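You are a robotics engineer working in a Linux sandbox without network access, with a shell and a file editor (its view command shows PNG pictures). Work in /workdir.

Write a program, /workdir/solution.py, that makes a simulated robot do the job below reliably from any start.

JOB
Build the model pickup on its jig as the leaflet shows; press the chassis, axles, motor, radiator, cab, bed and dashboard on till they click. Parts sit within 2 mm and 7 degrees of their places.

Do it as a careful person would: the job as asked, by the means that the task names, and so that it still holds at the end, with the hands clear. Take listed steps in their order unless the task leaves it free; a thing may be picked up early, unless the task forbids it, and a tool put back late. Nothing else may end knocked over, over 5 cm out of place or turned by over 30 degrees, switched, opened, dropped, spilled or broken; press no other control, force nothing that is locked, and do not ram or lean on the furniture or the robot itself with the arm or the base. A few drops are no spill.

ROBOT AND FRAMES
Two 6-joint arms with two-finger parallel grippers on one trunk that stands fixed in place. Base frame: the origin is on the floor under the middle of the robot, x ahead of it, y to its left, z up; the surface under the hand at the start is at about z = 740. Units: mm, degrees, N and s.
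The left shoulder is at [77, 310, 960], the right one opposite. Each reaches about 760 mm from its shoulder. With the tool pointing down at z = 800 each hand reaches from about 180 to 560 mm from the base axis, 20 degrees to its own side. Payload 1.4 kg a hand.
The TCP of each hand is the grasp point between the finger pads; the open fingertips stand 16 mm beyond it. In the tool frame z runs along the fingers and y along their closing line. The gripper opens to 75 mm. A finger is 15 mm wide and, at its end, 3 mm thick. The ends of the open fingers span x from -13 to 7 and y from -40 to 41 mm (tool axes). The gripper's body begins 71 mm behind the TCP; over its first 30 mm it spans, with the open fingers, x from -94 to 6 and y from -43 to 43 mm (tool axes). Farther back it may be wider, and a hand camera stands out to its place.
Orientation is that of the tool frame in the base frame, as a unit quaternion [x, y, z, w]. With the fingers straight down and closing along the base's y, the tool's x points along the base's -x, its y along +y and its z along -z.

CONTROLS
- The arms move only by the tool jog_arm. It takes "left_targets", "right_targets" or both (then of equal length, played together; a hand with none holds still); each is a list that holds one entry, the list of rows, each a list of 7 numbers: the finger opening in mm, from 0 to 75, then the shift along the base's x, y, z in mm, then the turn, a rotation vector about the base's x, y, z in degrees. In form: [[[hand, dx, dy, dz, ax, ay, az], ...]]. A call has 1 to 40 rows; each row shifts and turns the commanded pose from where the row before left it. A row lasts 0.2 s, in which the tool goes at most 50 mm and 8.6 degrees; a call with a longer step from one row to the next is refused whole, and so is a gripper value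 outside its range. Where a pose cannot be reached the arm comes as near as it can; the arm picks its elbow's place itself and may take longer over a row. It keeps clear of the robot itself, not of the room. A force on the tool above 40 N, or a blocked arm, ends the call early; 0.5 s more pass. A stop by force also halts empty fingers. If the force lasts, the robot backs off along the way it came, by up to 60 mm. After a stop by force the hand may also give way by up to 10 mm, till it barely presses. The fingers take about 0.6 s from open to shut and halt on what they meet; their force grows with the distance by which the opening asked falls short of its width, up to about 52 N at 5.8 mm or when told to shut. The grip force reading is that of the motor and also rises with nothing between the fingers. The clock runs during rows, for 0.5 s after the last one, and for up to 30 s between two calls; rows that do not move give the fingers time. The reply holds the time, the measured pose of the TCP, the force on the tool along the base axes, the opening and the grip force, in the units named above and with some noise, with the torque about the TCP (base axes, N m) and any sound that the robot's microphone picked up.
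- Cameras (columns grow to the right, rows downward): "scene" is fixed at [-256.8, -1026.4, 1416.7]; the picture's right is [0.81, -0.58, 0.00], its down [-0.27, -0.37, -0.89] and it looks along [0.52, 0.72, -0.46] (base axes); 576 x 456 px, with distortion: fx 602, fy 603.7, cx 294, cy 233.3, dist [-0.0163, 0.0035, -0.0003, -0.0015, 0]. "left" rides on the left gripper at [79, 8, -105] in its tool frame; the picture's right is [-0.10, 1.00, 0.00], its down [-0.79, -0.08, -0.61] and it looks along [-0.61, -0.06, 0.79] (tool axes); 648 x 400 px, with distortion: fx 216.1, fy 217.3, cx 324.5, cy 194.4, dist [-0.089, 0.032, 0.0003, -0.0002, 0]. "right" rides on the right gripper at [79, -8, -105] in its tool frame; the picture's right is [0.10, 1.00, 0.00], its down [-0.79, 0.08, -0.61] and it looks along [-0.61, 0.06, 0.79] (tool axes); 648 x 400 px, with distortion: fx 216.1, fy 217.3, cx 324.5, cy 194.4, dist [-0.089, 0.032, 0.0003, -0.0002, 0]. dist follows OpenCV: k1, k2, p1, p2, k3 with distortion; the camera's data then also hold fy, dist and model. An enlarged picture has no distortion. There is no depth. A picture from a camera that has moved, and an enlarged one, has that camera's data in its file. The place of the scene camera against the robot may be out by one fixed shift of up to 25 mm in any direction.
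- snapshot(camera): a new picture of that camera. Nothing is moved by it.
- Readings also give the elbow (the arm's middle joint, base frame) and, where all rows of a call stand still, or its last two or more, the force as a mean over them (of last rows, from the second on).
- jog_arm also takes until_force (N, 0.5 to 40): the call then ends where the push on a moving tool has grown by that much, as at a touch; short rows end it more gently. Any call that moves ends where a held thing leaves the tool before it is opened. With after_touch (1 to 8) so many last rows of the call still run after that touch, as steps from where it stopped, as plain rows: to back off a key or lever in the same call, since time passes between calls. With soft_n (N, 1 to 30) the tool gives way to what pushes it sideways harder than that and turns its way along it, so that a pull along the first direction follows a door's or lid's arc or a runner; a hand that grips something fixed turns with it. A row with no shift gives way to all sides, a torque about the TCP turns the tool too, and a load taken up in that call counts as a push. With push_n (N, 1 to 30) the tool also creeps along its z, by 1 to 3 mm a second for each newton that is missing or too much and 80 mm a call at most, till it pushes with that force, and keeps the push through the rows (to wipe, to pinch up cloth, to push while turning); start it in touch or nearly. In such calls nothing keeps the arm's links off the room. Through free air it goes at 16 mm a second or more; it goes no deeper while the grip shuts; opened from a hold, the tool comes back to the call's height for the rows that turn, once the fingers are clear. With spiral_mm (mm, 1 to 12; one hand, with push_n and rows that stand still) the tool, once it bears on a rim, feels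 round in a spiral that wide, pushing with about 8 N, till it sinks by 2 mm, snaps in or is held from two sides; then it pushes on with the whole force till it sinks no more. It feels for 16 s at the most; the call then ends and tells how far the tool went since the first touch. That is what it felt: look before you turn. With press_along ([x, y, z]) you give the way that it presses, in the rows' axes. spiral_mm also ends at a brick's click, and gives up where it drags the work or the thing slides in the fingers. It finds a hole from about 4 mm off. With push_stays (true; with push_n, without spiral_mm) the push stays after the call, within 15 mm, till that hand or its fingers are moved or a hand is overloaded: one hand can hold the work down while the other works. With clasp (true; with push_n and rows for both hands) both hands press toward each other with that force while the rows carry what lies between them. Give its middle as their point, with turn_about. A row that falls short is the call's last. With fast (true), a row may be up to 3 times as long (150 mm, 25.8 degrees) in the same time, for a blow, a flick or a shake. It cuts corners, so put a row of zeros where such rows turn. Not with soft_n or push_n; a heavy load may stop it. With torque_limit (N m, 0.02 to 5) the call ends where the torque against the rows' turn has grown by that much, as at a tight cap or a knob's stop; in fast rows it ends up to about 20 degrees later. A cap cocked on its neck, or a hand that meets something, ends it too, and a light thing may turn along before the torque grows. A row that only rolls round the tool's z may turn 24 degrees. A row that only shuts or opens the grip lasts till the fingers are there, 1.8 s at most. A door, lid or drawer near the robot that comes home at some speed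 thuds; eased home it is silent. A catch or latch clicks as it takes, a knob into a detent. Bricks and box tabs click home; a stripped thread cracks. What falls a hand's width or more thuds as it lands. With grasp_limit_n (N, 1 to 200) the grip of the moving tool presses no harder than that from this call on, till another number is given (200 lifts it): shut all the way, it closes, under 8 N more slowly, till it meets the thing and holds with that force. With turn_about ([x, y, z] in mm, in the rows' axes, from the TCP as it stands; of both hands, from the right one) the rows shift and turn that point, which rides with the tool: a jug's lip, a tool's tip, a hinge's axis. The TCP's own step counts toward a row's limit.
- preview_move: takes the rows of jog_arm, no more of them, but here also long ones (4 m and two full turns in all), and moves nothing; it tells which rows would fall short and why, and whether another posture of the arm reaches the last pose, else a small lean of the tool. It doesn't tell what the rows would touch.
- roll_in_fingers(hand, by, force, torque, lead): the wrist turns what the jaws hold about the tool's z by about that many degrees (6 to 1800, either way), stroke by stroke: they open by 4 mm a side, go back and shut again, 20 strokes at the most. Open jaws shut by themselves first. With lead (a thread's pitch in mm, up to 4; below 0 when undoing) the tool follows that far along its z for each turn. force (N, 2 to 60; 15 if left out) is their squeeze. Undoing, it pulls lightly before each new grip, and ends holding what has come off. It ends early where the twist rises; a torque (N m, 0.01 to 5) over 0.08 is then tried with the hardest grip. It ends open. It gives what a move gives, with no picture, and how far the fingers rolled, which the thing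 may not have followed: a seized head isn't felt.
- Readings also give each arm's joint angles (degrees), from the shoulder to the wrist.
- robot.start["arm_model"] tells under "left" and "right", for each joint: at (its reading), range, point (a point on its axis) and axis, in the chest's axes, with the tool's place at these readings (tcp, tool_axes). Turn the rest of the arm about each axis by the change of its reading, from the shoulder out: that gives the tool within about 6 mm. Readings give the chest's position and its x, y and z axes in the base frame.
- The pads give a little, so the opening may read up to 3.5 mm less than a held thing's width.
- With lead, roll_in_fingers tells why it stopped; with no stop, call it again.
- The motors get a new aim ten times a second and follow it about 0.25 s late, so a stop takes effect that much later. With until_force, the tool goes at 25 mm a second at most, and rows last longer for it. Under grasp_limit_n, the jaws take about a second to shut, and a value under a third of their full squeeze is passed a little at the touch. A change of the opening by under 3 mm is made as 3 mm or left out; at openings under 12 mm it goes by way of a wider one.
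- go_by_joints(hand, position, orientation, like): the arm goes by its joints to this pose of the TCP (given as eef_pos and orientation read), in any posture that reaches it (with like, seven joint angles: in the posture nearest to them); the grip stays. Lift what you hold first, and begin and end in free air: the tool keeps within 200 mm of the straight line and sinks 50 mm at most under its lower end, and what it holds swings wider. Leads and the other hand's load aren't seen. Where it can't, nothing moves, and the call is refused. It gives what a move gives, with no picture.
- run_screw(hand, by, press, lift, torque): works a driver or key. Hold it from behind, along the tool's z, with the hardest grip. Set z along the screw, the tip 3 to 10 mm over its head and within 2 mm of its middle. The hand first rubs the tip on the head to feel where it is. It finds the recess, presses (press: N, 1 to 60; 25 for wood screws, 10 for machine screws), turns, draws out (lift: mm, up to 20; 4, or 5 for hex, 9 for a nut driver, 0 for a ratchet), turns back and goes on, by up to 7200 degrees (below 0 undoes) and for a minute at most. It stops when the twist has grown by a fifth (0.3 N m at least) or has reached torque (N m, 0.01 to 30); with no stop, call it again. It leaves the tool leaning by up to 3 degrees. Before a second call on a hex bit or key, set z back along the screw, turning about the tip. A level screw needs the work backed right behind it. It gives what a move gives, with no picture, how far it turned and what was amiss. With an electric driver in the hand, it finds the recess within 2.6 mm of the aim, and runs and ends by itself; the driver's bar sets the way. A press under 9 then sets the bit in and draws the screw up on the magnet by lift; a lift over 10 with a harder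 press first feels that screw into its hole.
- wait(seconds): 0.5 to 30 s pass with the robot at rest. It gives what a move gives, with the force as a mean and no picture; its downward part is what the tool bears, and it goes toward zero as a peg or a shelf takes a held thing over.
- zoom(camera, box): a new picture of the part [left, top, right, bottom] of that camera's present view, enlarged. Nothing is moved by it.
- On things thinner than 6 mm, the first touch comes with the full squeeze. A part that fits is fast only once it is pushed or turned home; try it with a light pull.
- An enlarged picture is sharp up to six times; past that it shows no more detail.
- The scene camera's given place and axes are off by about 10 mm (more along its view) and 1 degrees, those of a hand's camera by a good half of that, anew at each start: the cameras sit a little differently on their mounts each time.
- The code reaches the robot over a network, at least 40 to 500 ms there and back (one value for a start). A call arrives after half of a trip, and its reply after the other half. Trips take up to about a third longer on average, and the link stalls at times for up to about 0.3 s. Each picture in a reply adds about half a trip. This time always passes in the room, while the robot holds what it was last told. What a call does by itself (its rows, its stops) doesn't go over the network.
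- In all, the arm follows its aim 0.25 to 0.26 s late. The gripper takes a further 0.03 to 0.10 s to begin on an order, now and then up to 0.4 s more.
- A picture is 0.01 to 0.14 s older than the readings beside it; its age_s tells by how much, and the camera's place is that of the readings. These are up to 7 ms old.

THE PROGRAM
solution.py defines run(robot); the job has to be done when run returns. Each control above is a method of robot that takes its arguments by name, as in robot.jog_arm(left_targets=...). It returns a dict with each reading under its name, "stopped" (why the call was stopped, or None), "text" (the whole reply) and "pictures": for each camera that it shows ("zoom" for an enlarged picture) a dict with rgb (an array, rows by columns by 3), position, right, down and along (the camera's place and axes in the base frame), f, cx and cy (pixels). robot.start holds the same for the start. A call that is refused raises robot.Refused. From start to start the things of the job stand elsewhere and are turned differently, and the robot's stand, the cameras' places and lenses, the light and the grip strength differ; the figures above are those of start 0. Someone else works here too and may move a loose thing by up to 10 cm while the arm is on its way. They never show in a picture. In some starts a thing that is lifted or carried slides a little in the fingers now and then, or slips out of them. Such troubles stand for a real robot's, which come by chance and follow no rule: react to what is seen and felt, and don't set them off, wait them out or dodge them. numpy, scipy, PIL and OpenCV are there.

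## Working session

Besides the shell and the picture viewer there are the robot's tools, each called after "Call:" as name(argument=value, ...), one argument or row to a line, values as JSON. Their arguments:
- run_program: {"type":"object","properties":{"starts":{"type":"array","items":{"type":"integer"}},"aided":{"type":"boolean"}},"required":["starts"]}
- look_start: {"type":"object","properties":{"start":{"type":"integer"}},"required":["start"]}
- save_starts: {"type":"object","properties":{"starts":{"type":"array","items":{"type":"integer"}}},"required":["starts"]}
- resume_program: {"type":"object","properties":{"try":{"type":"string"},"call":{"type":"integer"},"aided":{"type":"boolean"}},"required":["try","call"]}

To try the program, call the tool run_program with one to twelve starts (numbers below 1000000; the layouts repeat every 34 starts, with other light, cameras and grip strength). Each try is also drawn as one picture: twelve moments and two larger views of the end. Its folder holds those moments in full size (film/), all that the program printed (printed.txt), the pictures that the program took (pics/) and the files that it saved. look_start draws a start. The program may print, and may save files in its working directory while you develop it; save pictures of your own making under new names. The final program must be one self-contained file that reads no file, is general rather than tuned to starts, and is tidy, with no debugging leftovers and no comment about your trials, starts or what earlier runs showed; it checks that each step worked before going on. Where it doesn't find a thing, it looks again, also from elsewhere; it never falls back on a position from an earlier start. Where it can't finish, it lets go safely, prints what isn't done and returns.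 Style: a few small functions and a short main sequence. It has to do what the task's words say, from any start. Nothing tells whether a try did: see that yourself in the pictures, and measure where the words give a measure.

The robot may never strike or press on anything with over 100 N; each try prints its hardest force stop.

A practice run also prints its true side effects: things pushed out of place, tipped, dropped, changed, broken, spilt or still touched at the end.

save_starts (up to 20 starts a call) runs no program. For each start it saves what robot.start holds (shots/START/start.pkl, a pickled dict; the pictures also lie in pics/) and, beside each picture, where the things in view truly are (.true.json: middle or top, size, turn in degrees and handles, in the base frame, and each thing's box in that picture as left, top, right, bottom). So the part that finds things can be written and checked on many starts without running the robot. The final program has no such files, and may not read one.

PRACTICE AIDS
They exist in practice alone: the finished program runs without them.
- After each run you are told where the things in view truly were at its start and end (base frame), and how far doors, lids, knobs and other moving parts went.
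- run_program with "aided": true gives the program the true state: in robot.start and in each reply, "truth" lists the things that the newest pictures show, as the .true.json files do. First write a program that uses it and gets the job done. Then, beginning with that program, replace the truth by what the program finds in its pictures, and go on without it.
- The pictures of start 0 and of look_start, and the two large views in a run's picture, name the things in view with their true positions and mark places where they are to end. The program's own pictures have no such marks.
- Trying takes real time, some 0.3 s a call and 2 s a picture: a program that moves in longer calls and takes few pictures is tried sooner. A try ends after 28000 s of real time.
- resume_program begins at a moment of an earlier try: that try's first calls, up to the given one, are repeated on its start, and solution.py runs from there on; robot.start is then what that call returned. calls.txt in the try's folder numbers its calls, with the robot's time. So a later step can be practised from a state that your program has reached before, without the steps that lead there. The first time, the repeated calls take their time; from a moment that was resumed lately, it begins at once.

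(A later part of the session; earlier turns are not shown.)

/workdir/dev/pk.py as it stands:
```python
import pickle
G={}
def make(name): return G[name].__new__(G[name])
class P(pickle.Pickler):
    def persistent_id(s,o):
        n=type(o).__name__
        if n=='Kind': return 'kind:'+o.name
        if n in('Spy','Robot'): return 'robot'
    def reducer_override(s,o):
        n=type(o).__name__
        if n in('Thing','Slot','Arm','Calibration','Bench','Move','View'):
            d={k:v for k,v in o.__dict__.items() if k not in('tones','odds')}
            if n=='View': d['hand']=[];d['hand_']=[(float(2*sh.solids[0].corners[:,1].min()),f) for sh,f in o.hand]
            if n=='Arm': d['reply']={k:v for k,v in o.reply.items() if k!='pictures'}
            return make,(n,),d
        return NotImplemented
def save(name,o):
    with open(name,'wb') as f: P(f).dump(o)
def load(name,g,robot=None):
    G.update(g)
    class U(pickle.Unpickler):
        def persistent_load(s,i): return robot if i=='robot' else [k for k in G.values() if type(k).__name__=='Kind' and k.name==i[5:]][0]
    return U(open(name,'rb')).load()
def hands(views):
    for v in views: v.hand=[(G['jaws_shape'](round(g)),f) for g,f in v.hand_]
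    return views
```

```bash
cd /workdir && cat src/05_arm.py src/08_bench.py
```

```text
# ---------------------------------------------------------------- the arms

CAMERA_MOUNT = {1: pose((79.1, -7.9, -104.6), turn((-30.57, -27.72, 81.05))),
                -1: pose((79.1, 7.9, -104.6), turn((-28.45, -31.36, 91.71)))}
OPEN = 75
STIFFNESS, FLEX = 1000 * np.array([80, 80, 80, 10, 10, 10]), 0.22


class Mishap(Exception):
    """Something did not go as planned."""


def turning(axes, levers):
    """The steps, as columns, of points at the ends of levers that turn by a degree about axes."""
    return np.swapaxes(np.concatenate([np.radians(np.cross(axes, levers)), axes + 0 * levers], -1), -1, -2)


class Calibration:
    """Maps an arm's readings to true poses in the world, learnt from the camera's sights of the grid.

    Its values: the shoulder's pose (6), the joints' zeros (6), their give under gravity (6), their
    backlash (6) and the camera's seat on its mount (6). The joints make up for the shift that their
    zeros give the TCP in the home posture.
    """
    USUAL = np.r_[np.zeros(12), 0, 0.05, 0, 0.45, 0.4, 0, -0.13, 0, 0, 0, -0.04, 0, np.zeros(6)]
    DOUBT = np.r_[200, 200, 6, 1, 1, 1, 1, 1, 1, 3, 2, 2, 1e-3, 0.06, 0.06, 0.2, 0.5, 1e-3,
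                  0.03, 0.01, 0.01, 0.01, 0.02, 0.02, 5, 5, 5, 0.6, 0.6, 0.6]
    SCATTER = np.diag([0.4, 0.4, 0.25, 0.06, 0.06, 0.07]) ** 2
    HOME = np.array([0, 6, 100, 74, 90, 0])

    def __init__(self, side):
        self.side, self.values, self.sights = side, self.USUAL.copy(), []
        self.spread, home = np.diag(self.DOUBT ** 2), links(side, self.HOME)
        self.making_up = -self.jacobian(home, home[-1][:3, 3]) * np.c_[[1, 1, 1, 0, 0, 0]]
        self.update_frames()

    def update_frames(self):
        self.base = moved(pose(shoulder(self.side) - (260, 0, MAT_HEIGHT)), self.values[:6]) @ pose(-shoulder(self.side))
        self.zeros, self.backlash = self.values[6:12], self.values[18:24]
        self.shift, self.mount = self.making_up[:3] @ self.zeros, moved(CAMERA_MOUNT[self.side], self.values[24:])

    def jacobian(self, frames, point):
        """The step of a point of the hand for a degree of each joint."""
        axes = np.stack([frame[..., :3, k] * (self.side if k != 1 else 1) for frame, k in zip(frames, (2, 1, 1, 1, 0, 2))], -2)
        return turning(axes, point[..., None, :] - np.stack([frame[..., :3, 3] for frame in frames[:6]], -2))

    def effects(self, q, slack):
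        """How the zeros, the give and the backlash turn the joints away from their readings."""
        frames, loads = links(self.side, np.maximum(q, (-np.inf, -np.inf, 25, -np.inf, -np.inf, -np.inf))), 0
        for link, middle, weight in ((1, (0, 0, 132), 12), (2, (-50, 0, 130), 10), (3, (0, 0, 50), 4), (5, (0, 0, 70), 10)):
            rise = self.jacobian(frames, (frames[link] @ (*middle, 1))[..., :3])[..., 2, :]
            loads = loads - np.degrees(rise) * weight / 1000 * (np.arange(6) <= link)
        zeros = np.eye(6) + np.linalg.solve(self.jacobian(frames, frames[-1][..., :3, 3]) + 1e-6 * np.eye(6), self.making_up)
        return np.concatenate([zeros, np.eye(6) * loads[..., None], np.eye(6) * (slack + 0 * q)[..., None]], -1)

    def tool(self, q, slack):
        return self.base @ links(self.side, q + self.effects(q, slack) @ self.values[6:24])[-1]

    def linear(self, q, effects):
        """Camera poses for the readings, and how they change with the values."""
        frames = [self.base @ frame for frame in links(self.side, q + effects @ self.values[6:24])]
        camera = frames[-1] @ self.mount
        base, seat = np.tile(np.eye(6), (2, len(q), 1, 1))
        base[:, :, 3:] = turning(np.eye(3), camera[:, None, :3, 3] - apply(self.base, shoulder(self.side)))
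        seat[:, :3, :3] = seat[:, 3:, 3:] = frames[-1][:, :3, :3]
        return camera, np.concatenate([base, self.jacobian(frames, camera[:, :3, 3]) @ effects, seat], 2)

    def doubt(self, q, slack):
        """Covariance of the camera's pose as told by a reading."""
        jacobian = self.linear(q[None], self.effects(q, slack)[None])[1][0]
        return jacobian @ self.spread @ jacobian.T + self.SCATTER

    def learn(self, q, slack, camera, spread):
        self.sights.append((q, self.effects(q, slack), camera, np.linalg.inv(spread + self.SCATTER)))
        q, effects, seen, weight = map(np.array, zip(*self.sights))
        for _ in range(3 if len(q) < 20 else 1):
            told, jacobian = self.linear(q, effects)
            error = step_to(told, seen)[..., None]
            surprise = (np.swapaxes(error, 1, 2) @ weight @ error) if len(q) > 8 else 0
            weighted = np.swapaxes(jacobian, 1, 2) @ (weight / np.sqrt(1 + surprise / 20))
            self.spread = np.linalg.inv((weighted @ jacobian).sum(0) + np.diag(self.DOUBT ** -2))
            self.values += self.spread @ ((weighted @ error).sum(0)[:, 0] - (self.values - self.USUAL) / self.DOUBT ** 2)
            self.update_frames()


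class Arm:
    """One arm, moved to poses of the world."""

    def __init__(self, robot, name):
        self.robot, self.name, self.side = robot, name, 1 if name == "right" else -1
        self.q, self.slack, self.clicks, self.mat = None, np.zeros(6), 0, np.log([90, 80, 120], dtype=np.float32)
        self.forget()
        self.note(robot.start)
        self.camera_as_told = apply(inv(self.reading), robot.start["pictures"][name]["position"])
        self.aim, self.adrift, self.opening = self.reading, True, OPEN
        self.load, self.load_in_view, self.load_gap = None, None, 0

    def forget(self):
        """Begins its calibration anew."""
        self.calibration, self.last_sight = Calibration(self.side), (np.zeros(6), np.zeros(6))

    def call(self, control, **arguments):
        """Works a control of the robot and takes note of what it heard and read."""
        reply = getattr(self.robot, control)(**arguments)
        self.clicks += sum(line.startswith("heard") and "snap" in line for line in reply["text"].splitlines())
        if self.name + "_eef_pos" in reply:
            self.note(reply)
        return reply

    def note(self, reply):
        self.reading = pose(reply[self.name + "_eef_pos"], Rotation.from_quat(reply[self.name + "_orientation"]).as_matrix())
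        q = joints_for(self.side, self.reading)
        if self.q is not None:
            self.slack = np.clip(self.slack + (q - self.q) / 0.14, -1, 1)
        self.q, self.gap, self.reply = q, reply[self.name + "_finger_gap"], reply
        self.force = np.array(reply.get(self.name + "_mean force", reply[self.name + "_ft_force"]))

    def remainder(self, q):
        """What the calibration left unexplained in the last sight; it holds only near that posture."""
        seen_at, step = self.last_sight
        return step * np.exp(-norm(q - seen_at) ** 2 / 25 ** 2)

    @property
    def tool(self):
        return moved(self.calibration.tool(self.q, self.slack), self.remainder(self.q))

    @property
    def held(self):
        """The load's pose in the tool's frame. It is kept in the camera's, in which it was seen."""
        return self.calibration.mount @ self.load_in_view

    def hold(self, load, held):
        self.load, self.load_in_view, self.load_gap = load, inv(self.calibration.mount) @ held, self.gap

    def release(self):
        """Gives up the load where it is."""
        self.load.pose, self.load = self.tool @ self.held, None

    def rough_joints(self, tools):
        return joints_for(self.side, moved(inv(self.calibration.base) @ tools, -self.calibration.shift)) - self.calibration.zeros

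    def joints(self, tools):
        """The joint readings at which the tool has these poses, backlash left aside."""
        q = rough = self.rough_joints(tools)
        for _ in range(3):
            q = q + (rough - self.rough_joints(self.calibration.tool(q, 0))).clip(-4, 4)
        return q

    def exact_joints(self, tool):
        q = self.joints(moved(tool, -self.remainder(self.rough_joints(tool))))
        way = q - (self.q + self.calibration.backlash * self.slack)
        return q - self.calibration.backlash * np.where(abs(way) > 0.03, np.sign(way), self.slack)

    def margin(self, tools):
        """How far the joints, as read and as they truly stand, are from their stops in these poses."""
        read, true = self.rough_joints(tools), joints_for(self.side, inv(self.calibration.base) @ tools)
        return np.min([joint_margin(read), joint_margin(true), read[..., 2] - STRETCHED - norm(self.calibration.shift)], 0)

    def shapes(self):
        """The hand and its load, each with its pose in the tool's frame."""
        return [(hand_shape(round(max(self.gap, self.opening))), pose())] + ([(self.load.kind.shape, self.held)] if self.load else [])

    def raised(self, q, height, share):
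        """The posture with the hand and its load at least at a height, and a share of the way to where it has most play."""
        tool = self.calibration.tool(q, 0)
        way = (apply(self.calibration.base, (330, -230 * self.side, 900)) - tool[:3, 3]) * (1, 1, 0)
        lowest = min(apply(tool @ held, shape.outline)[:, 2].min() for shape, held in self.shapes())
        step = share * way + Z * max(0, height - lowest)
        return self.joints(moved(tool, step)) if step.any() else q

    def play(self, aims):
        """Runs through commanded poses of the base frame; tells whether the arm kept up with them."""
        for first in range(0, len(aims), 40):
            path = np.array([self.aim, *aims[first:first + 40]])
            rows = np.c_[np.full(len(path) - 1, self.opening), step_to(path[:-1], path[1:])]
            reply = self.call("jog_arm", **{self.name + "_targets": [rows.round(4).tolist()]})
            stopped = reply["stopped"] or "short" in reply["text"]
            self.aim, self.adrift = (self.reading, True) if stopped else (path[-1], self.adrift)
            if self.load and self.gap < max(self.load_gap - 5, self.load_gap / 2):
                name = self.load.kind.name
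                self.release()
                raise Mishap(f"the {name} slipped out of the fingers")
            if stopped:
                return False
        return True

    def anchor(self):
        """After a stop the commanded pose is known only roughly; this sets it anew. Needs free air."""
        if self.adrift:
            try:
                reply = self.call("go_by_joints", hand=self.name, position=self.aim[:3, 3].tolist(), like=self.reply[self.name + "_joint angles"],
                                  orientation=Rotation.from_matrix(self.aim[:3, :3]).as_quat().tolist())
            except self.robot.Refused:
                return
            self.adrift = bool(reply["stopped"])

    def through(self, postures, rest=1, stride=40):
        """Moves by the joints through the postures, in rows of at most the stride."""
        aims, start = [], joints_for(self.side, self.aim)
        for goal in postures:
            count = 1
            while True:
                path = links(self.side, np.linspace(start, goal, count + 1))[-1]
                steps = step_to(path[:-1], path[1:])
                need = max(norm(steps[:, :3], axis=1).max() / stride, norm(steps[:, 3:], axis=1).max() / 8.3)
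                if need <= 1:
                    break
                count = max(count + 1, int(count * need))
            aims, start = aims + list(path[1:]), goal
        return self.play(aims + aims[-1:] * rest)

    def straight(self, goal, stride=15, rest=1):
        """Moves in a straight line to a pose, with the aim staying as far ahead as it is."""
        start = self.tool
        step = step_to(start, goal)
        count = int(norm(step[:3]) / 30) + 1
        between = [self.joints(moved(start, step * k / count)) for k in range(1, count)]
        self.through(np.array([*between, self.exact_joints(goal)]) + self.lead, rest, stride)

    @property
    def lead(self):
        """How far the joints' aim is ahead of them, which is what their friction takes."""
        return joints_for(self.side, self.aim) - self.q

    def creep(self, goal, way, across, along):
        """Goes on against the way to a pose nearby; while it misses by more than so much across and along
        the way, it backs up and comes again, unless something holds it up. Tells whether it got near."""
        run_up = self.joints(moved(goal, 10 * way)) - self.joints(goal)
        for gain, shares in ((1, (0.2, 0)), *[(0.6, (1, 0.6, 0.3, 0))] * 6):
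            aim = joints_for(self.side, self.aim) + gain * (self.exact_joints(goal) - self.q)
            self.through([aim + share * run_up for share in shares], stride=6)
            miss = step_to(self.tool, goal)[:3]
            held_up = miss @ way < -3 and step_to(self.aim, self.reading)[:3] @ way > 10
            if held_up or norm(np.cross(miss, way)) < across and abs(miss @ way) < along:
                break
        return norm(miss) < 4

    def pushing(self, q, force, point):
        """The aim at which the soft joints, held up in a posture, push with a force at a point."""
        frames = [self.calibration.base @ frame for frame in links(self.side, q)]
        torque = np.degrees(force @ self.calibration.jacobian(frames, point - self.calibration.base[:3, :3] @ self.calibration.shift)[:3])
        return q + np.degrees(torque / STIFFNESS)

    def grip(self, opening):
        self.opening = opening
        self.play([self.aim])

    def look(self):
        """A wide picture. The grid in it corrects the camera's pose and teaches the calibration."""
        for _ in range(3):
            picture = self.call("snapshot", camera=self.name)["pictures"][self.name]
            if norm(apply(self.reading, self.camera_as_told) - picture["position"]) < 0.9:
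                break
            self.call("wait", seconds=0.5)
        view = View(picture, self.tool @ self.calibration.mount)
        doubt = np.sqrt(np.diag(self.calibration.doubt(self.q, self.slack)))
        fit = camera_from_grid(view, (2 * doubt[2], 2 * doubt[3:].max()))
        view.hand = [(jaws_shape(round(self.gap)), self.tool)]
        view.mat = self.mat = mat_colour(view.rgb, self.mat)
        if fit is None:
            return view
        told, view.camera = view.camera, fit[0]
        shift = cells_off(view) if doubt[:2].max() > 3.5 else np.zeros(2)
        view.camera = told if shift is None else moved(view.camera, -np.r_[shift, 0])
        if shift is None or (abs(step_to(told, view.camera)) > 6 * np.hypot(doubt, np.sqrt(np.diag(fit[1])))).any():
            view.camera = told
            return view
        self.calibration.learn(self.q, self.slack, view.camera, fit[1])
        tool = self.calibration.tool(self.q, self.slack)
        told, scatter = tool @ self.calibration.mount, 4 * Calibration.SCATTER
        view.camera = moved(told, scatter @ np.linalg.solve(scatter + fit[1], step_to(told, view.camera)))
        self.last_sight = self.q, step_to(tool, view.camera @ inv(self.calibration.mount))
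        view.sure, view.hand = True, [(jaws_shape(round(self.gap)), self.tool)]
        return view

    def enlarge(self, view, pixels):
        """An enlarged picture that holds some pixels of the wide view that was just taken."""
        pixels = np.clip(pixels, 0, view.size)
        low, high = pixels.min(0), pixels.max(0)
        half = view.size / 2 * np.clip(((high - low) / view.size).max(), 1 / 6, 1)
        middle = np.clip((low + high) / 2, half, view.size - half)
        box = np.r_[middle - half, middle + half].round().astype(int).tolist()
        close = View(self.call("zoom", camera=self.name, box=box)["pictures"]["zoom"], view.camera)
        close.sure, close.hand, close.mat = view.sure, view.hand, view.mat
        return close


# ---------------------------------------------------------------- the bench and the room on it

@dataclass(eq=False)
class Thing:
    kind: Kind
    pose: np.ndarray
    quality: float = 0.0
    built_in: bool = False

    @property
    def loose(self):
        return self.kind in PARTS and not self.built_in

    @property
    def samples(self):
        """Some points all over it."""
        return apply(self.pose, self.kind.shape.cloud[::len(self.kind.shape.cloud) // 30])

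    @property
    def inner(self):
        """Points just under its skin."""
        return apply(self.pose, self.kind.shape.skin[:, :3] - 1.3 * self.kind.shape.skin[:, 3:6])

    @property
    def middle(self):
        return apply(self.pose, self.kind.shape.middle)

    @property
    def evidence(self):
        """How much of the pictures it explains; parts stand upright more often than not."""
        eyes = apply(inv(self.pose), self.middle + 500 * (spin(2, [0, 120, 240]) @ spin(1, 30))[:, :3, 2])
        length = np.mean([self.kind.shape.seen_edges(eye)[:, 3].sum() for eye in eyes])
        return (self.quality - 0.4 + 0.04 * (self.pose[2, 2] > 0.9)) * length ** 0.6

    @property
    def footprint(self):
        return cv2.convexHull(apply(self.pose, self.kind.shape.outline)[:, :2].astype(np.float32))[:, 0]

    @property
    def heights(self):
        return np.percentile(apply(self.pose, self.kind.shape.outline)[:, 2], (0, 100))


def on_mat(points, margin):
    return (abs(points[..., 0] - MAT_DEPTH / 2) < MAT_DEPTH / 2 + margin) & (abs(points[..., 1]) < MAT_HALF_WIDTH + margin)


def ground(points):
    """Height of the mat or the table under points."""
    return np.where(on_mat(points, 3), 0.0, -MAT_THICKNESS)


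def room_in(shape, frame, points, reach):
    """How near the points come to a shape, up to the reach."""
    local = apply(inv(frame), points)
    near = ((local > shape.corners.min(0) - reach) & (local < shape.corners.max(0) + reach)).all(1)
    return shape.depth(local[near], reach).min(initial=reach)


def room_below(corners, frames):
    points = apply(frames, corners)
    return (points[..., 2] - ground(points)).min(-1)


def settled(kind, frame):
    """The pose in which a part comes to rest on the bare bench when it is let go in this one."""
    rests = np.array([rest for rest, _ in kind.rests])[:, None] @ kind.turns
    up = max(rests[..., 2, :3].reshape(-1, 3), key=lambda up: up @ frame[2, :3])
    frame = stepped(kind.shape, frame, np.r_[0, 0, 0, Rotation.align_vectors([Z], [frame[:3, :3] @ up])[0].as_rotvec(degrees=True)])
    return moved(frame, -room_below(kind.shape.outline, frame) * Z)


def drop_of(thing, points):
    """How far a thing can fall before it meets the bench or the points."""
    heights = np.arange(0, room_below(thing.kind.shape.outline, thing.pose) + 2, 2)
    return next((height for height in heights if room_in(thing.kind.shape, moved(thing.pose, -height * Z), points, 2) < 1), max(heights, default=0))


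def arm_balls(arm, q):
    """Middles of balls of 55 mm that cover the forearm."""
    frames = links(arm.side, q)
    elbow, wrist = (apply(arm.calibration.base, frames[k][..., :3, 3]) for k in (2, 3))
    return np.stack([wrist + share * (elbow - wrist) for share in (0, 0.25, 0.5)], -2)


def room_at_shelf(shape, frames):
    """How near a shape, in poses of the base frame, comes to the shoulders and to the shelf on which they stand."""
    x, _, z = np.moveaxis(apply(frames, shape.edges[::2, :3]), -1, 0)
    return np.minimum(np.maximum(x - 162, z - 860), x - 130).min(-1)


def room_at_trunk(arm, tools, shape, held=np.eye(4)):
    """The same for a shape at an arm's tool: truly, and by the readings, with which the robot guards itself."""
    room = room_at_shelf(shape, inv(arm.calibration.base) @ tools @ held)
    return room if (room > 45).all() else np.minimum(room + 3, room_at_shelf(shape, links(arm.side, arm.joints(tools))[-1] @ held) - 4)


def room_from(things, spots):
    """How far spots lie outside of the things' footprints."""
    footprints = [thing.footprint for thing in things]
    return np.array([min((-cv2.pointPolygonTest(footprint, tuple(spot), True) for footprint in footprints), default=99)
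                     for spot in spots[:, :2].tolist()])


def parked(arm):
    """The tool's pose, in the base frame, when the arm is out of the way."""
    return tool_down((250, -430 * arm.side, 1000))


class Bench:
    """What stands on the table, and the arms' ways over it."""
    LIFTS = ((-99, 0), *itertools.product((50, 80, 115, 150), (0, 0.2)), *itertools.product((80, 130, 180), (0.4, 0.7, 1)))

    def __init__(self, arms):
        self.arms = arms
        self.things, self.clutter, self.slots = [], np.zeros((0, 3)), []
        self.suspects, self.failed_moves, self.truck_lost = [], [], False

    def all_of(self, kind):
        return [thing for thing in self.things if thing.kind is kind]

    @property
    def truck(self):
        """The jig and the parts on it."""
        return self.all_of(JIG) + [thing for thing in self.things if thing.built_in]

    @property
    def model(self):
        """The parts as they are to stand."""
        return [Thing(slot.kind, slot.place) for slot in self.slots]

    def move_truck(self, frame):
        jig, *parts = self.truck
        for part in parts:
            part.pose = frame @ inv(jig.pose) @ part.pose
        jig.pose = frame

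    def add(self, things):
        self.things += things
        self.clutter = self.clutter[room_from(things, self.clutter) > 12]

    def missing(self, kinds):
        counts = {kind: kind.count - len(self.all_of(kind)) for kind in kinds}
        return {kind: count for kind, count in counts.items() if count > 0}

    def beside(self, thing):
        """The other things, which it cannot reach into. The wheels stand in slots of the rack."""
        return [other for other in self.things if other is not thing and (other.kind, thing.kind) != (RACK, WHEEL)]

    def around(self, *but):
        return [(thing.kind.shape, thing.pose) for thing in self.things if thing not in but]

    def points(self, *but):
        return np.vstack([self.clutter, *(apply(frame, shape.cloud) for shape, frame in self.around(*but))])

    def room_on_way(self, arm, postures, points, shapes):
        """The least room of the arm and of the shapes at its tool in these postures."""
        tools, least = arm.calibration.tool(postures, 0), 15.0
        for tool, balls in zip(tools, arm_balls(arm, postures)):
            for shape, held in shapes:
                high = points[points[:, 2] > apply(tool @ held, shape.outline)[:, 2].min() - least]
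                least = min(least, room_in(shape, tool @ held, high, least), room_below(shape.outline, tool @ held))
            high = points[points[:, 2] > balls[:, 2].min() - 70]
            least = min(least, norm(high[:, None] - balls, axis=2).min(initial=np.inf) - 55)
        return min(least, *(room_at_trunk(arm, tools, *shape).min() for shape in shapes))

    def way_to(self, arm, tool):
        """The postures on the lowest way that rises clear of things before it crosses over, or None.
        A long way leads over anything that may have been moved."""
        points, start, goal, ways = self.points(arm.load), arm.q, arm.exact_joints(tool), []
        needed = self.room_on_way(arm, np.array([start, goal]), points, arm.shapes()) - 1
        for height, share in self.LIFTS[int(norm(step_to(arm.tool, tool)[:2]) > 60):]:
            stops = [start, *(arm.raised(q, height, share) for q in (start, goal)), goal]
            legs = [np.linspace(a, b, int(abs(b - a).max() / 2.5) + 2) for a, b in zip(stops, stops[1:])]
            if joint_margin(np.vstack(legs)).min() > min(0, joint_margin(start) - 1):
                up, over, down = (self.room_on_way(arm, leg, points, arm.shapes()) for leg in legs)
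                if min(up, over, down) >= min(needed - 1, 2):
                    ways.append((max(needed - up, needed - down, (14 - over) / 4), stops))
                    if ways[-1][0] <= 0:
                        break
        if not ways:
            return None
        stops = min(ways, key=lambda way: way[0])[1]
        return [q for last, q in zip(stops, stops[1:]) if abs(q - last).max() > 0.01] or [goal]

    def travel(self, arm, tool, alone=False):
        """Moves an arm through free air to a pose, with the other one out of the way."""
        for other in self.arms:
            if other is not arm and not alone:
                self.park(other)
        for stride in (30 if arm.load else 40, 15):
            way = self.way_to(arm, tool)
            if way and arm.through(way, rest=2, stride=stride):
                return arm.anchor()
            if room_at_trunk(arm, arm.tool, *arm.shapes()[0]) < 5:
                arm.straight(moved(arm.tool, 20 * arm.calibration.base[:3, 0]))
        raise Mishap("the arm has no free way")

    def park(self, arm):
        if norm(arm.reading[:3, 3] - parked(arm)[:3, 3]) > 50:
            self.travel(arm, arm.calibration.base @ parked(arm), alone=True)

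    def vantages(self, arm, spots, distance):
        """Reachable tool poses in which the camera looks at one of the spots past the fingers, and sees some of the mat."""
        angles = np.array(list(itertools.product(range(-165, 180, 15), range(-45, 60, 15), (-30, 0, 30))))
        tools = tool_down((0, 0, 0), *angles.T)
        cameras = tools @ arm.calibration.mount
        places = np.array(spots)[:, None] - apply(cameras, [distance * unit(np.array([0, -0.45, 1]))])[:, 0]
        tools = pose(places, tools[:, :3, :3]).reshape(-1, 4, 4)
        tools = tools[(arm.margin(tools) > 5) & ((inv(arm.calibration.base) @ tools @ arm.calibration.mount)[:, 0, 3] > 175)]
        tools = tools[room_below(hand_shape(OPEN).outline, tools) > 50]
        mat = np.array([(x, y, 0) for x in range(30, 331, 60) for y in range(-330, 331, 60)])
        return tools[worth_of_sight(tools @ arm.calibration.mount, mat)[0].sum(1) > 3]

    def go_and_look(self, arm, tools, spots, views, around=()):
        """Takes a picture from the one of the poses that adds most to what the views show of the spots."""
        cameras = tools @ arm.calibration.mount
        worth, ways = worth_of_sight(cameras, spots)
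        for view in views:
            known, known_ways = worth_of_sight(view.camera[None], spots)
            worth *= 1 - 0.95 * np.minimum(known, 1) * np.exp(5 * ((ways * known_ways).sum(-1) - 1))
        worth = worth.mean(1) * (1 - abs(arm.rough_joints(tools) - arm.q).max(1, initial=0) / 600)
        points, shapes, checked = self.points(), [*arm.shapes(), (hand_shape(OPEN), pose())], set()
        while worth.max(initial=0) > 0:
            k = worth.argmax()
            if k in checked and self.way_to(arm, tools[k]):
                self.travel(arm, tools[k])
                if arm.opening != OPEN:
                    arm.grip(OPEN)
                return arm.look()
            roomy = k not in checked and self.room_on_way(arm, arm.joints(tools[k:k + 1]), points, shapes) >= 15
            worth[k] *= roomy and min(1, 1.2 * unhidden(spots, cameras[k, :3, 3], around).mean())
            checked.add(k)
        return None


def worth_of_sight(cameras, spots):
    """How well cameras see spots (steeply, from near by, and clear of the hand), and from which directions."""
    local, ways = apply(inv(cameras), spots), unit(cameras[:, None, :3, 3] - spots)
    x, y = np.moveaxis(local[..., :2] / np.maximum(local[..., 2:], 1), -1, 0)
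    free = (abs(x) < 1.4) & (y > -0.85) & (y < np.where(abs(x) > 0.9, 0.8, -0.05))
    return free * np.clip((ways[..., 2] - 0.4) / 0.35, 0, 1) * 300 / np.maximum(norm(local, axis=-1), 250), ways
```

```bash
cd /workdir && cat dev/h.py; cat dev/sum.sh; wc -l runs/049_start*/log.txt
```

```text
import sys,time,json,traceback,os
sys.path.insert(0,'/workdir/dev')
import pk
np.set_printoptions(precision=1,suppress=True,linewidth=250)
ARG=json.load(open('/workdir/dev/arg.json'));ARG.update(ARG.get(os.getcwd().split('start')[-1],{}))
def LOG(*a):
    with open('log.txt','a') as f: print(*a,file=f)
def odd(r): return [l for l in r['text'].splitlines() if not l.startswith(('left_','right_','clock','chest','left joints','right joints','stops so far'))]
class Spy:
    def __init__(s,robot): s.r=robot;s.start=robot.start;s.Refused=robot.Refused;s.n=0;s.clock=0
    def __getattr__(s,k):
        f=getattr(s.r,k)
        def g(*a,**kw):
            s.n+=1
            try: r=f(*a,**kw)
            except s.Refused as e: LOG('  !! refused',s.n,k,str(e)[:200]);raise
            s.clock=r.get('clock',s.clock)
            o=[l for l in odd(r) if k not in('snapshot','zoom') or 'heard' in l]
            if o and o!=['heard: snap']: LOG('  !!',s.n,k,sys._getframe(4).f_code.co_name,' | '.join(o)[:330])
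            return r
        return g
def overlay(view,things,gamma=0.75,col=(0,255,0)):
    im=(255*(view.rgb[...,::-1]/255)**gamma).astype(np.uint8).copy()
    for k,(shape,frame) in enumerate(things):
        e=shape.seen_edges(apply(inv(frame),view.camera[:3,3]));P=apply(frame,e[:,:3])
        ok=in_sight(view,P,[t for j,t in enumerate(things) if j!=k]);T=e[:,4:7]@frame[:3,:3].T*e[:,3:4]*0.22
        for a,b in zip(view.pixels(P-T)[ok],view.pixels(P+T)[ok]):
            cv2.line(im,tuple((a*16).round().astype(int).tolist()),tuple((b*16).round().astype(int).tolist()),col,1,cv2.LINE_AA,4)
    return np.ascontiguousarray(im[::-1,::-1])
SHOTS=[0]
def show(tag,views,things,text='',keep=None):
    os.makedirs('o',exist_ok=True);name='%03d_%s'%(SHOTS[0],tag.replace(' ','_'));SHOTS[0]+=1
    for k,view in enumerate(views):
        im=overlay(view,things)
        for c,w in(((0,0,0),3),((0,255,255),1)): cv2.putText(im,name+' '+text,(3,14),0,.5,c,w)
        cv2.imwrite('o/%s_%d.jpg'%(name,k),im)
    pk.save('o/'+name+'.pkl',(views,[f for _,f in things],keep));return SHOTS[0]-1
def kind_of(shape): return ([k for k in [JIG,RACK,LEAFLET]+PARTS if k.shape is shape]+[JIG])[0]
def describe(T): return '%d/%d'%(round(np.degrees(np.arctan2(-T[1,0],-T[0,0]))),round(np.degrees(np.arccos(-T[2,2].clip(-1,1)))))
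def wrap(name,owner=None):
    def deco(f):
        old=getattr(owner,name) if owner else globals()[name]
        def new(*a,**k): return f(old,*a,**k)
        setattr(owner,name,new) if owner else globals().__setitem__(name,new)
    return deco
LAST={}
def caller(skip=('new','_','fit_here','seen_proud','fit_truck','<genexpr>','<listcomp>')):
    f=sys._getframe(1)
    while f.f_code.co_name in skip: f=f.f_back
    return f.f_code.co_name
@wrap('fit')
def _(old,shape,guess,views,spread,around=()):
    r=old(shape,guess,views,spread,around);who=caller()
    if who=='see_load' and spread[:3,:3].trace()>30 and not (r[2]>LAST['q']+.08 and LAST['q']<.55): return r
    LAST['q']=r[2]
    if who!='examine':
        d=step_to(guess@pose(shape.middle),r[0]@pose(shape.middle));t='q%.2f %s'%(r[2],d.round(1))+(' at slot %s'%step_to(LAST['slot'].place,r[0]@LAST['slot'].on_jig)[:2] if who=='see_truck' else '')
        n=show(who+'_'+kind_of(shape).name,views,[(shape,r[0])],t,(guess,spread,[(kind_of(s),f) for s,f in around]));LOG('    fit',n,who,t,'' if views[0].sure else 'UNSURE')
    return r
@wrap('look_closely')
def _(old,b,t,n,known=()):
    w,c=old(b,t,n,known);W,C=LAST['close'] if known else([],[]);LAST['close']=W+w,C+c;return w,c
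@wrap('likeliest')
def _(old,b,t,g,v,n):
    r=old(b,t,g,v,n)
    if r[0].quality<GOOD or n>2: LOG('    likeliest',n,' | '.join('q%.2f (%d,%d,%d) up%.2f'%(o.quality,*o.middle,o.pose[2,2]) for o in r[:4]))
    return r
@wrap('look_over')
def _(old,*a): LAST['over']=old(*a);return LAST['over']
@wrap('inspect')
def _(old,bench,part,*a):
    was=part.pose;t=time.time();r=old(bench,part,*a);V=sum(LAST['close'],[])
    n=show('inspect_'+part.kind.name,V[len(V)//2:],[(part.kind.shape,part.pose)],'q%.2f'%part.quality,(V,[part]+[t for t in bench.things if t is not part],0,was))
    LOG('  inspect',n,part.kind.name,r,'q%.2f'%part.quality,part.middle,'up%.2f'%part.pose[2,2],'ASKEW'*bool(askew(part.kind,part.pose)),step_to(was,part.pose).round(1),'%d views %.0fs'%(len(V)//2,time.time()-t),'' if all(v.sure for v in V) else 'UNSURE');return r
def stock(old,bench,*a):
    t=time.time();was=list(bench.things);old(bench,*a);SHOTS[0]+=1;pk.save('stock%03d.pkl'%SHOTS[0],(LAST.pop('over'),bench,was))
    LOG('  stock',SHOTS[0],old.__name__,'%.0fs'%(time.time()-t),'missing',[k.name for k in bench.missing(PARTS)],'clutter',len(bench.clutter),'; '.join('%s q%d (%d,%d)%s'%(t.kind.name,100*t.quality,*t.middle[:2],'' if t.pose[2,2]>.99 else ' up%.2f'%t.pose[2,2]) for t in bench.things if t not in was),'suspects',' '.join('%s q%d (%d,%d)'%(t.kind.name,100*t.quality,*t.middle[:2]) for t in bench.suspects if t.kind in bench.missing(PARTS)))
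wrap('take_stock')(stock);wrap('look_around')(stock)
@wrap('find_leaflet')
def _(old,views):
    t=old(views);pk.save('bearings.pkl',views);LOG('  bearings',len(views),'views; leaflet',t and (t.pose[:3,3],turn_of(t.pose),round(t.quality,2)));return t
@wrap('plan')
def _(old,bench,part,*a):
    t=time.time();m=old(bench,part,*a)
    LOG('  plan',part.kind.name,'NONE' if m is None else '%s w%.1f o%s %s>%s %s m%.0f,%.0f'%(m.arm.name,m.width,[round(o-m.width) for o in m.openings],describe(m.source@m.grip),describe(m.target@m.grip),'last' if m.last else 'regrip %s'%m.target[:2,3],m.arm.margin(m.source@m.grip),m.arm.margin(m.target@m.grip)),'%.1fs'%(time.time()-t));return m
@wrap('plan_aside')
def _(old,bench,part):
    m=old(bench,part);LOG('  aside',part.kind.name,'NONE' if m is None else '%s w%.1f %s>%s %s'%(m.arm.name,m.width,describe(m.source@m.grip),describe(m.target@m.grip),m.target[:2,3]));return m
@wrap('plan_nudge')
def _(old,bench,part):
    t=time.time();a,T,s=old(bench,part);LOG('  NUDGE',part.kind.name,a.name,describe(T),T[:3,2],T[:3,3],s,'%.0fs'%(time.time()-t));return a,T,s
@wrap('set_aside')
def _(old,b,part):
    LAST['b']=b
    try: return old(b,part)
    except Mishap as e: LOG('  MISHAP aside',b.arms[0].robot.n,e);raise
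@wrap('creep',Arm)
def _(old,a,goal,way,*tol):
    n=a.robot.n;r=old(a,goal,way,*tol);LOG('    creep',caller(),a.robot.n-n,step_to(goal,a.tool)[:3],r)
    if not r or a.robot.n-n>5: LOG('\n'.join(RING[-2-(a.robot.n-n):]))
    return r
@wrap('aim',Push)
def _(old,p,depth,force=0,*a,**k):
    old(p,depth,force,*a,**k);LAST.setdefault('push',[]).append('F%d:%.1f/%.0f%s(%.1f,%.1f)'%(force,p.height,p.arm.force@p.slot.way,'*'*p.slot.clicked,*np.delete(p.off,abs(p.slot.way).argmax())))
    if ARG.get('peek') and p.arm.load: peek(p.arm,p.slot)
def peek(a,slot,L=None):
    v=a.look();b=LAST['b'];L=L or a.load;L.pose=a.tool@a.held if a.load else L.pose;c=a.enlarge(v,v.pixels(apply(slot.place,40*np.array([X,Y,-X,-Y]))))
    n=show('peek',[c],[(L.kind.shape,L.pose)]+[(t.kind.shape,t.pose) for t in b.truck],str(step_to(slot.place,L.pose)[:3]));LOG('      peek',n,step_to(slot.place,L.pose)[:3],'lead',a.lead.round(2))
@wrap('ease',Push)
def _(old,p,back):
    if ARG.get('peek2') and p.arm.load: peek(p.arm,p.slot)
    old(p,back);LOG('    push',caller(),p.arm.robot.n,' '.join(LAST.pop('push')),'eased %.1f'%(p.off@p.slot.way))
    if ARG.get('peek2') and p.arm.load: peek(p.arm,p.slot);LAST['peek']=p.arm.load
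@wrap('grip',Arm)
def _(old,a,o):
    old(a,o)
    if LAST.get('peek'): peek(a,LAST['slot'],LAST.pop('peek'))
@wrap('pick')
def _(old,b,m): old(b,m);LOG('    picked',m.arm.robot.n,'gap',m.arm.gap,'held',step_to(pose(),m.arm.held@m.grip))
@wrap('advance')
def _(old,b,slot):
    LAST['slot']=slot;LAST['b']=b;a=b.arms[0];pk.save('s%04d.pkl'%a.robot.n,(b,LAST['slots'],a.robot.n,SHOTS[0]))
    try: return old(b,slot)
    except Mishap as e:
        LOG('  MISHAP',a.robot.n,e,[f.name for f in traceback.extract_tb(e.__traceback__) if f.name not in('_','new')][1:]);LAST['bad']=LAST.get('bad',0)+1
        if LAST['bad']>ARG.get('bad',5): LOG('GIVE UP');raise SystemExit
        raise
@wrap('fill')
def _(old,b,slot):
    a=b.arms[0];k=LAST['slots'].index(slot)
    if k>ARG.get('last',99): raise Mishap('dev stop')
    if not slot.clicked: LOG('STEP',k,slot.kind.name,'call',a.robot.n,'clock %.0f real %.0f'%(a.robot.clock,time.time()-LAST['t']))
    return old(b,slot)
@wrap('leaflet_steps')
def _(old,jig): LAST['slots']=old(jig);LOG('jig',jig.pose[:3,3],turn_of(jig.pose));return LAST['slots']
@wrap('run')
def _(old,robot):
    robot=Spy(robot);LAST['t']=time.time()
    if not ARG.get('state'): old(robot)
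    else:
        b,slots,robot.n,SHOTS[0]=pk.load('/workdir/runs/'+ARG['state'],globals(),robot);LAST['slots']=b.slots=slots;b.suspects=getattr(b,'suspects',[])
        exec(ARG.get('do',''),globals(),dict(b=b,slots=slots))
        try: print(all(fill(b,s) for s in slots if not s.part or s is [t for t in slots if t.part][-1]) and ARG.get('final') and [fill(b,s) for s in slots])
        except Mishap as e: print(e)
    import resource;LOG('END call',robot.n,'clock %.0f real %.0f cpu %.0f MB %.0f'%(robot.clock,time.time()-LAST['t'],time.process_time(),resource.getrusage(0).ru_maxrss/1024))
RING=[]
@wrap('play',Arm)
def _(old,a,aims):
    t=a.robot.clock;r=old(a,aims);RING.append('      %d %s rows %d dt %.1f aim %s lead %s off %s F %s'%(a.robot.n,caller(('new','_','through','straight')),len(aims),a.robot.clock-t,joints_for(a.side,a.aim).round(1),np.array2string(a.lead,precision=2),step_to(a.aim,a.reading)[:3],a.force));del RING[:-9];return r
@wrap('straight',Arm)
def _(old,a,goal,*x,**k):
    way=unit(step_to(a.tool,goal)[:3]);old(a,goal,*x,**k);d=step_to(goal,a.tool)[:3];o=step_to(a.aim,a.reading)[:3]
    LOG('      straight',caller(),'across %.1f along %.1f (plain %.1f %.1f)'%(norm(np.cross(d,way)),d@way,norm(np.cross(o,way)),o@way))
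#!/bin/bash
# sum.sh NNN : digest of a batch
for d in /workdir/runs/$1_start*; do echo "== ${d##*/} $(grep END $d/log.txt) | $(tail -1 $d/printed.txt | cut -c1-120)"
grep -n "MISHAP\|GIVE\|False\|NONE\|!!\|UNSURE\|likeliest\|missing \['\|ASKEW" $d/log.txt | cut -c1-${2:-170} | head -${3:-14}; done
   555 runs/049_start47/log.txt
   645 runs/049_start48/log.txt
   521 runs/049_start49/log.txt
   775 runs/049_start50/log.txt
   220 runs/049_start77/log.txt
   503 runs/049_start85/log.txt
  3219 total
```

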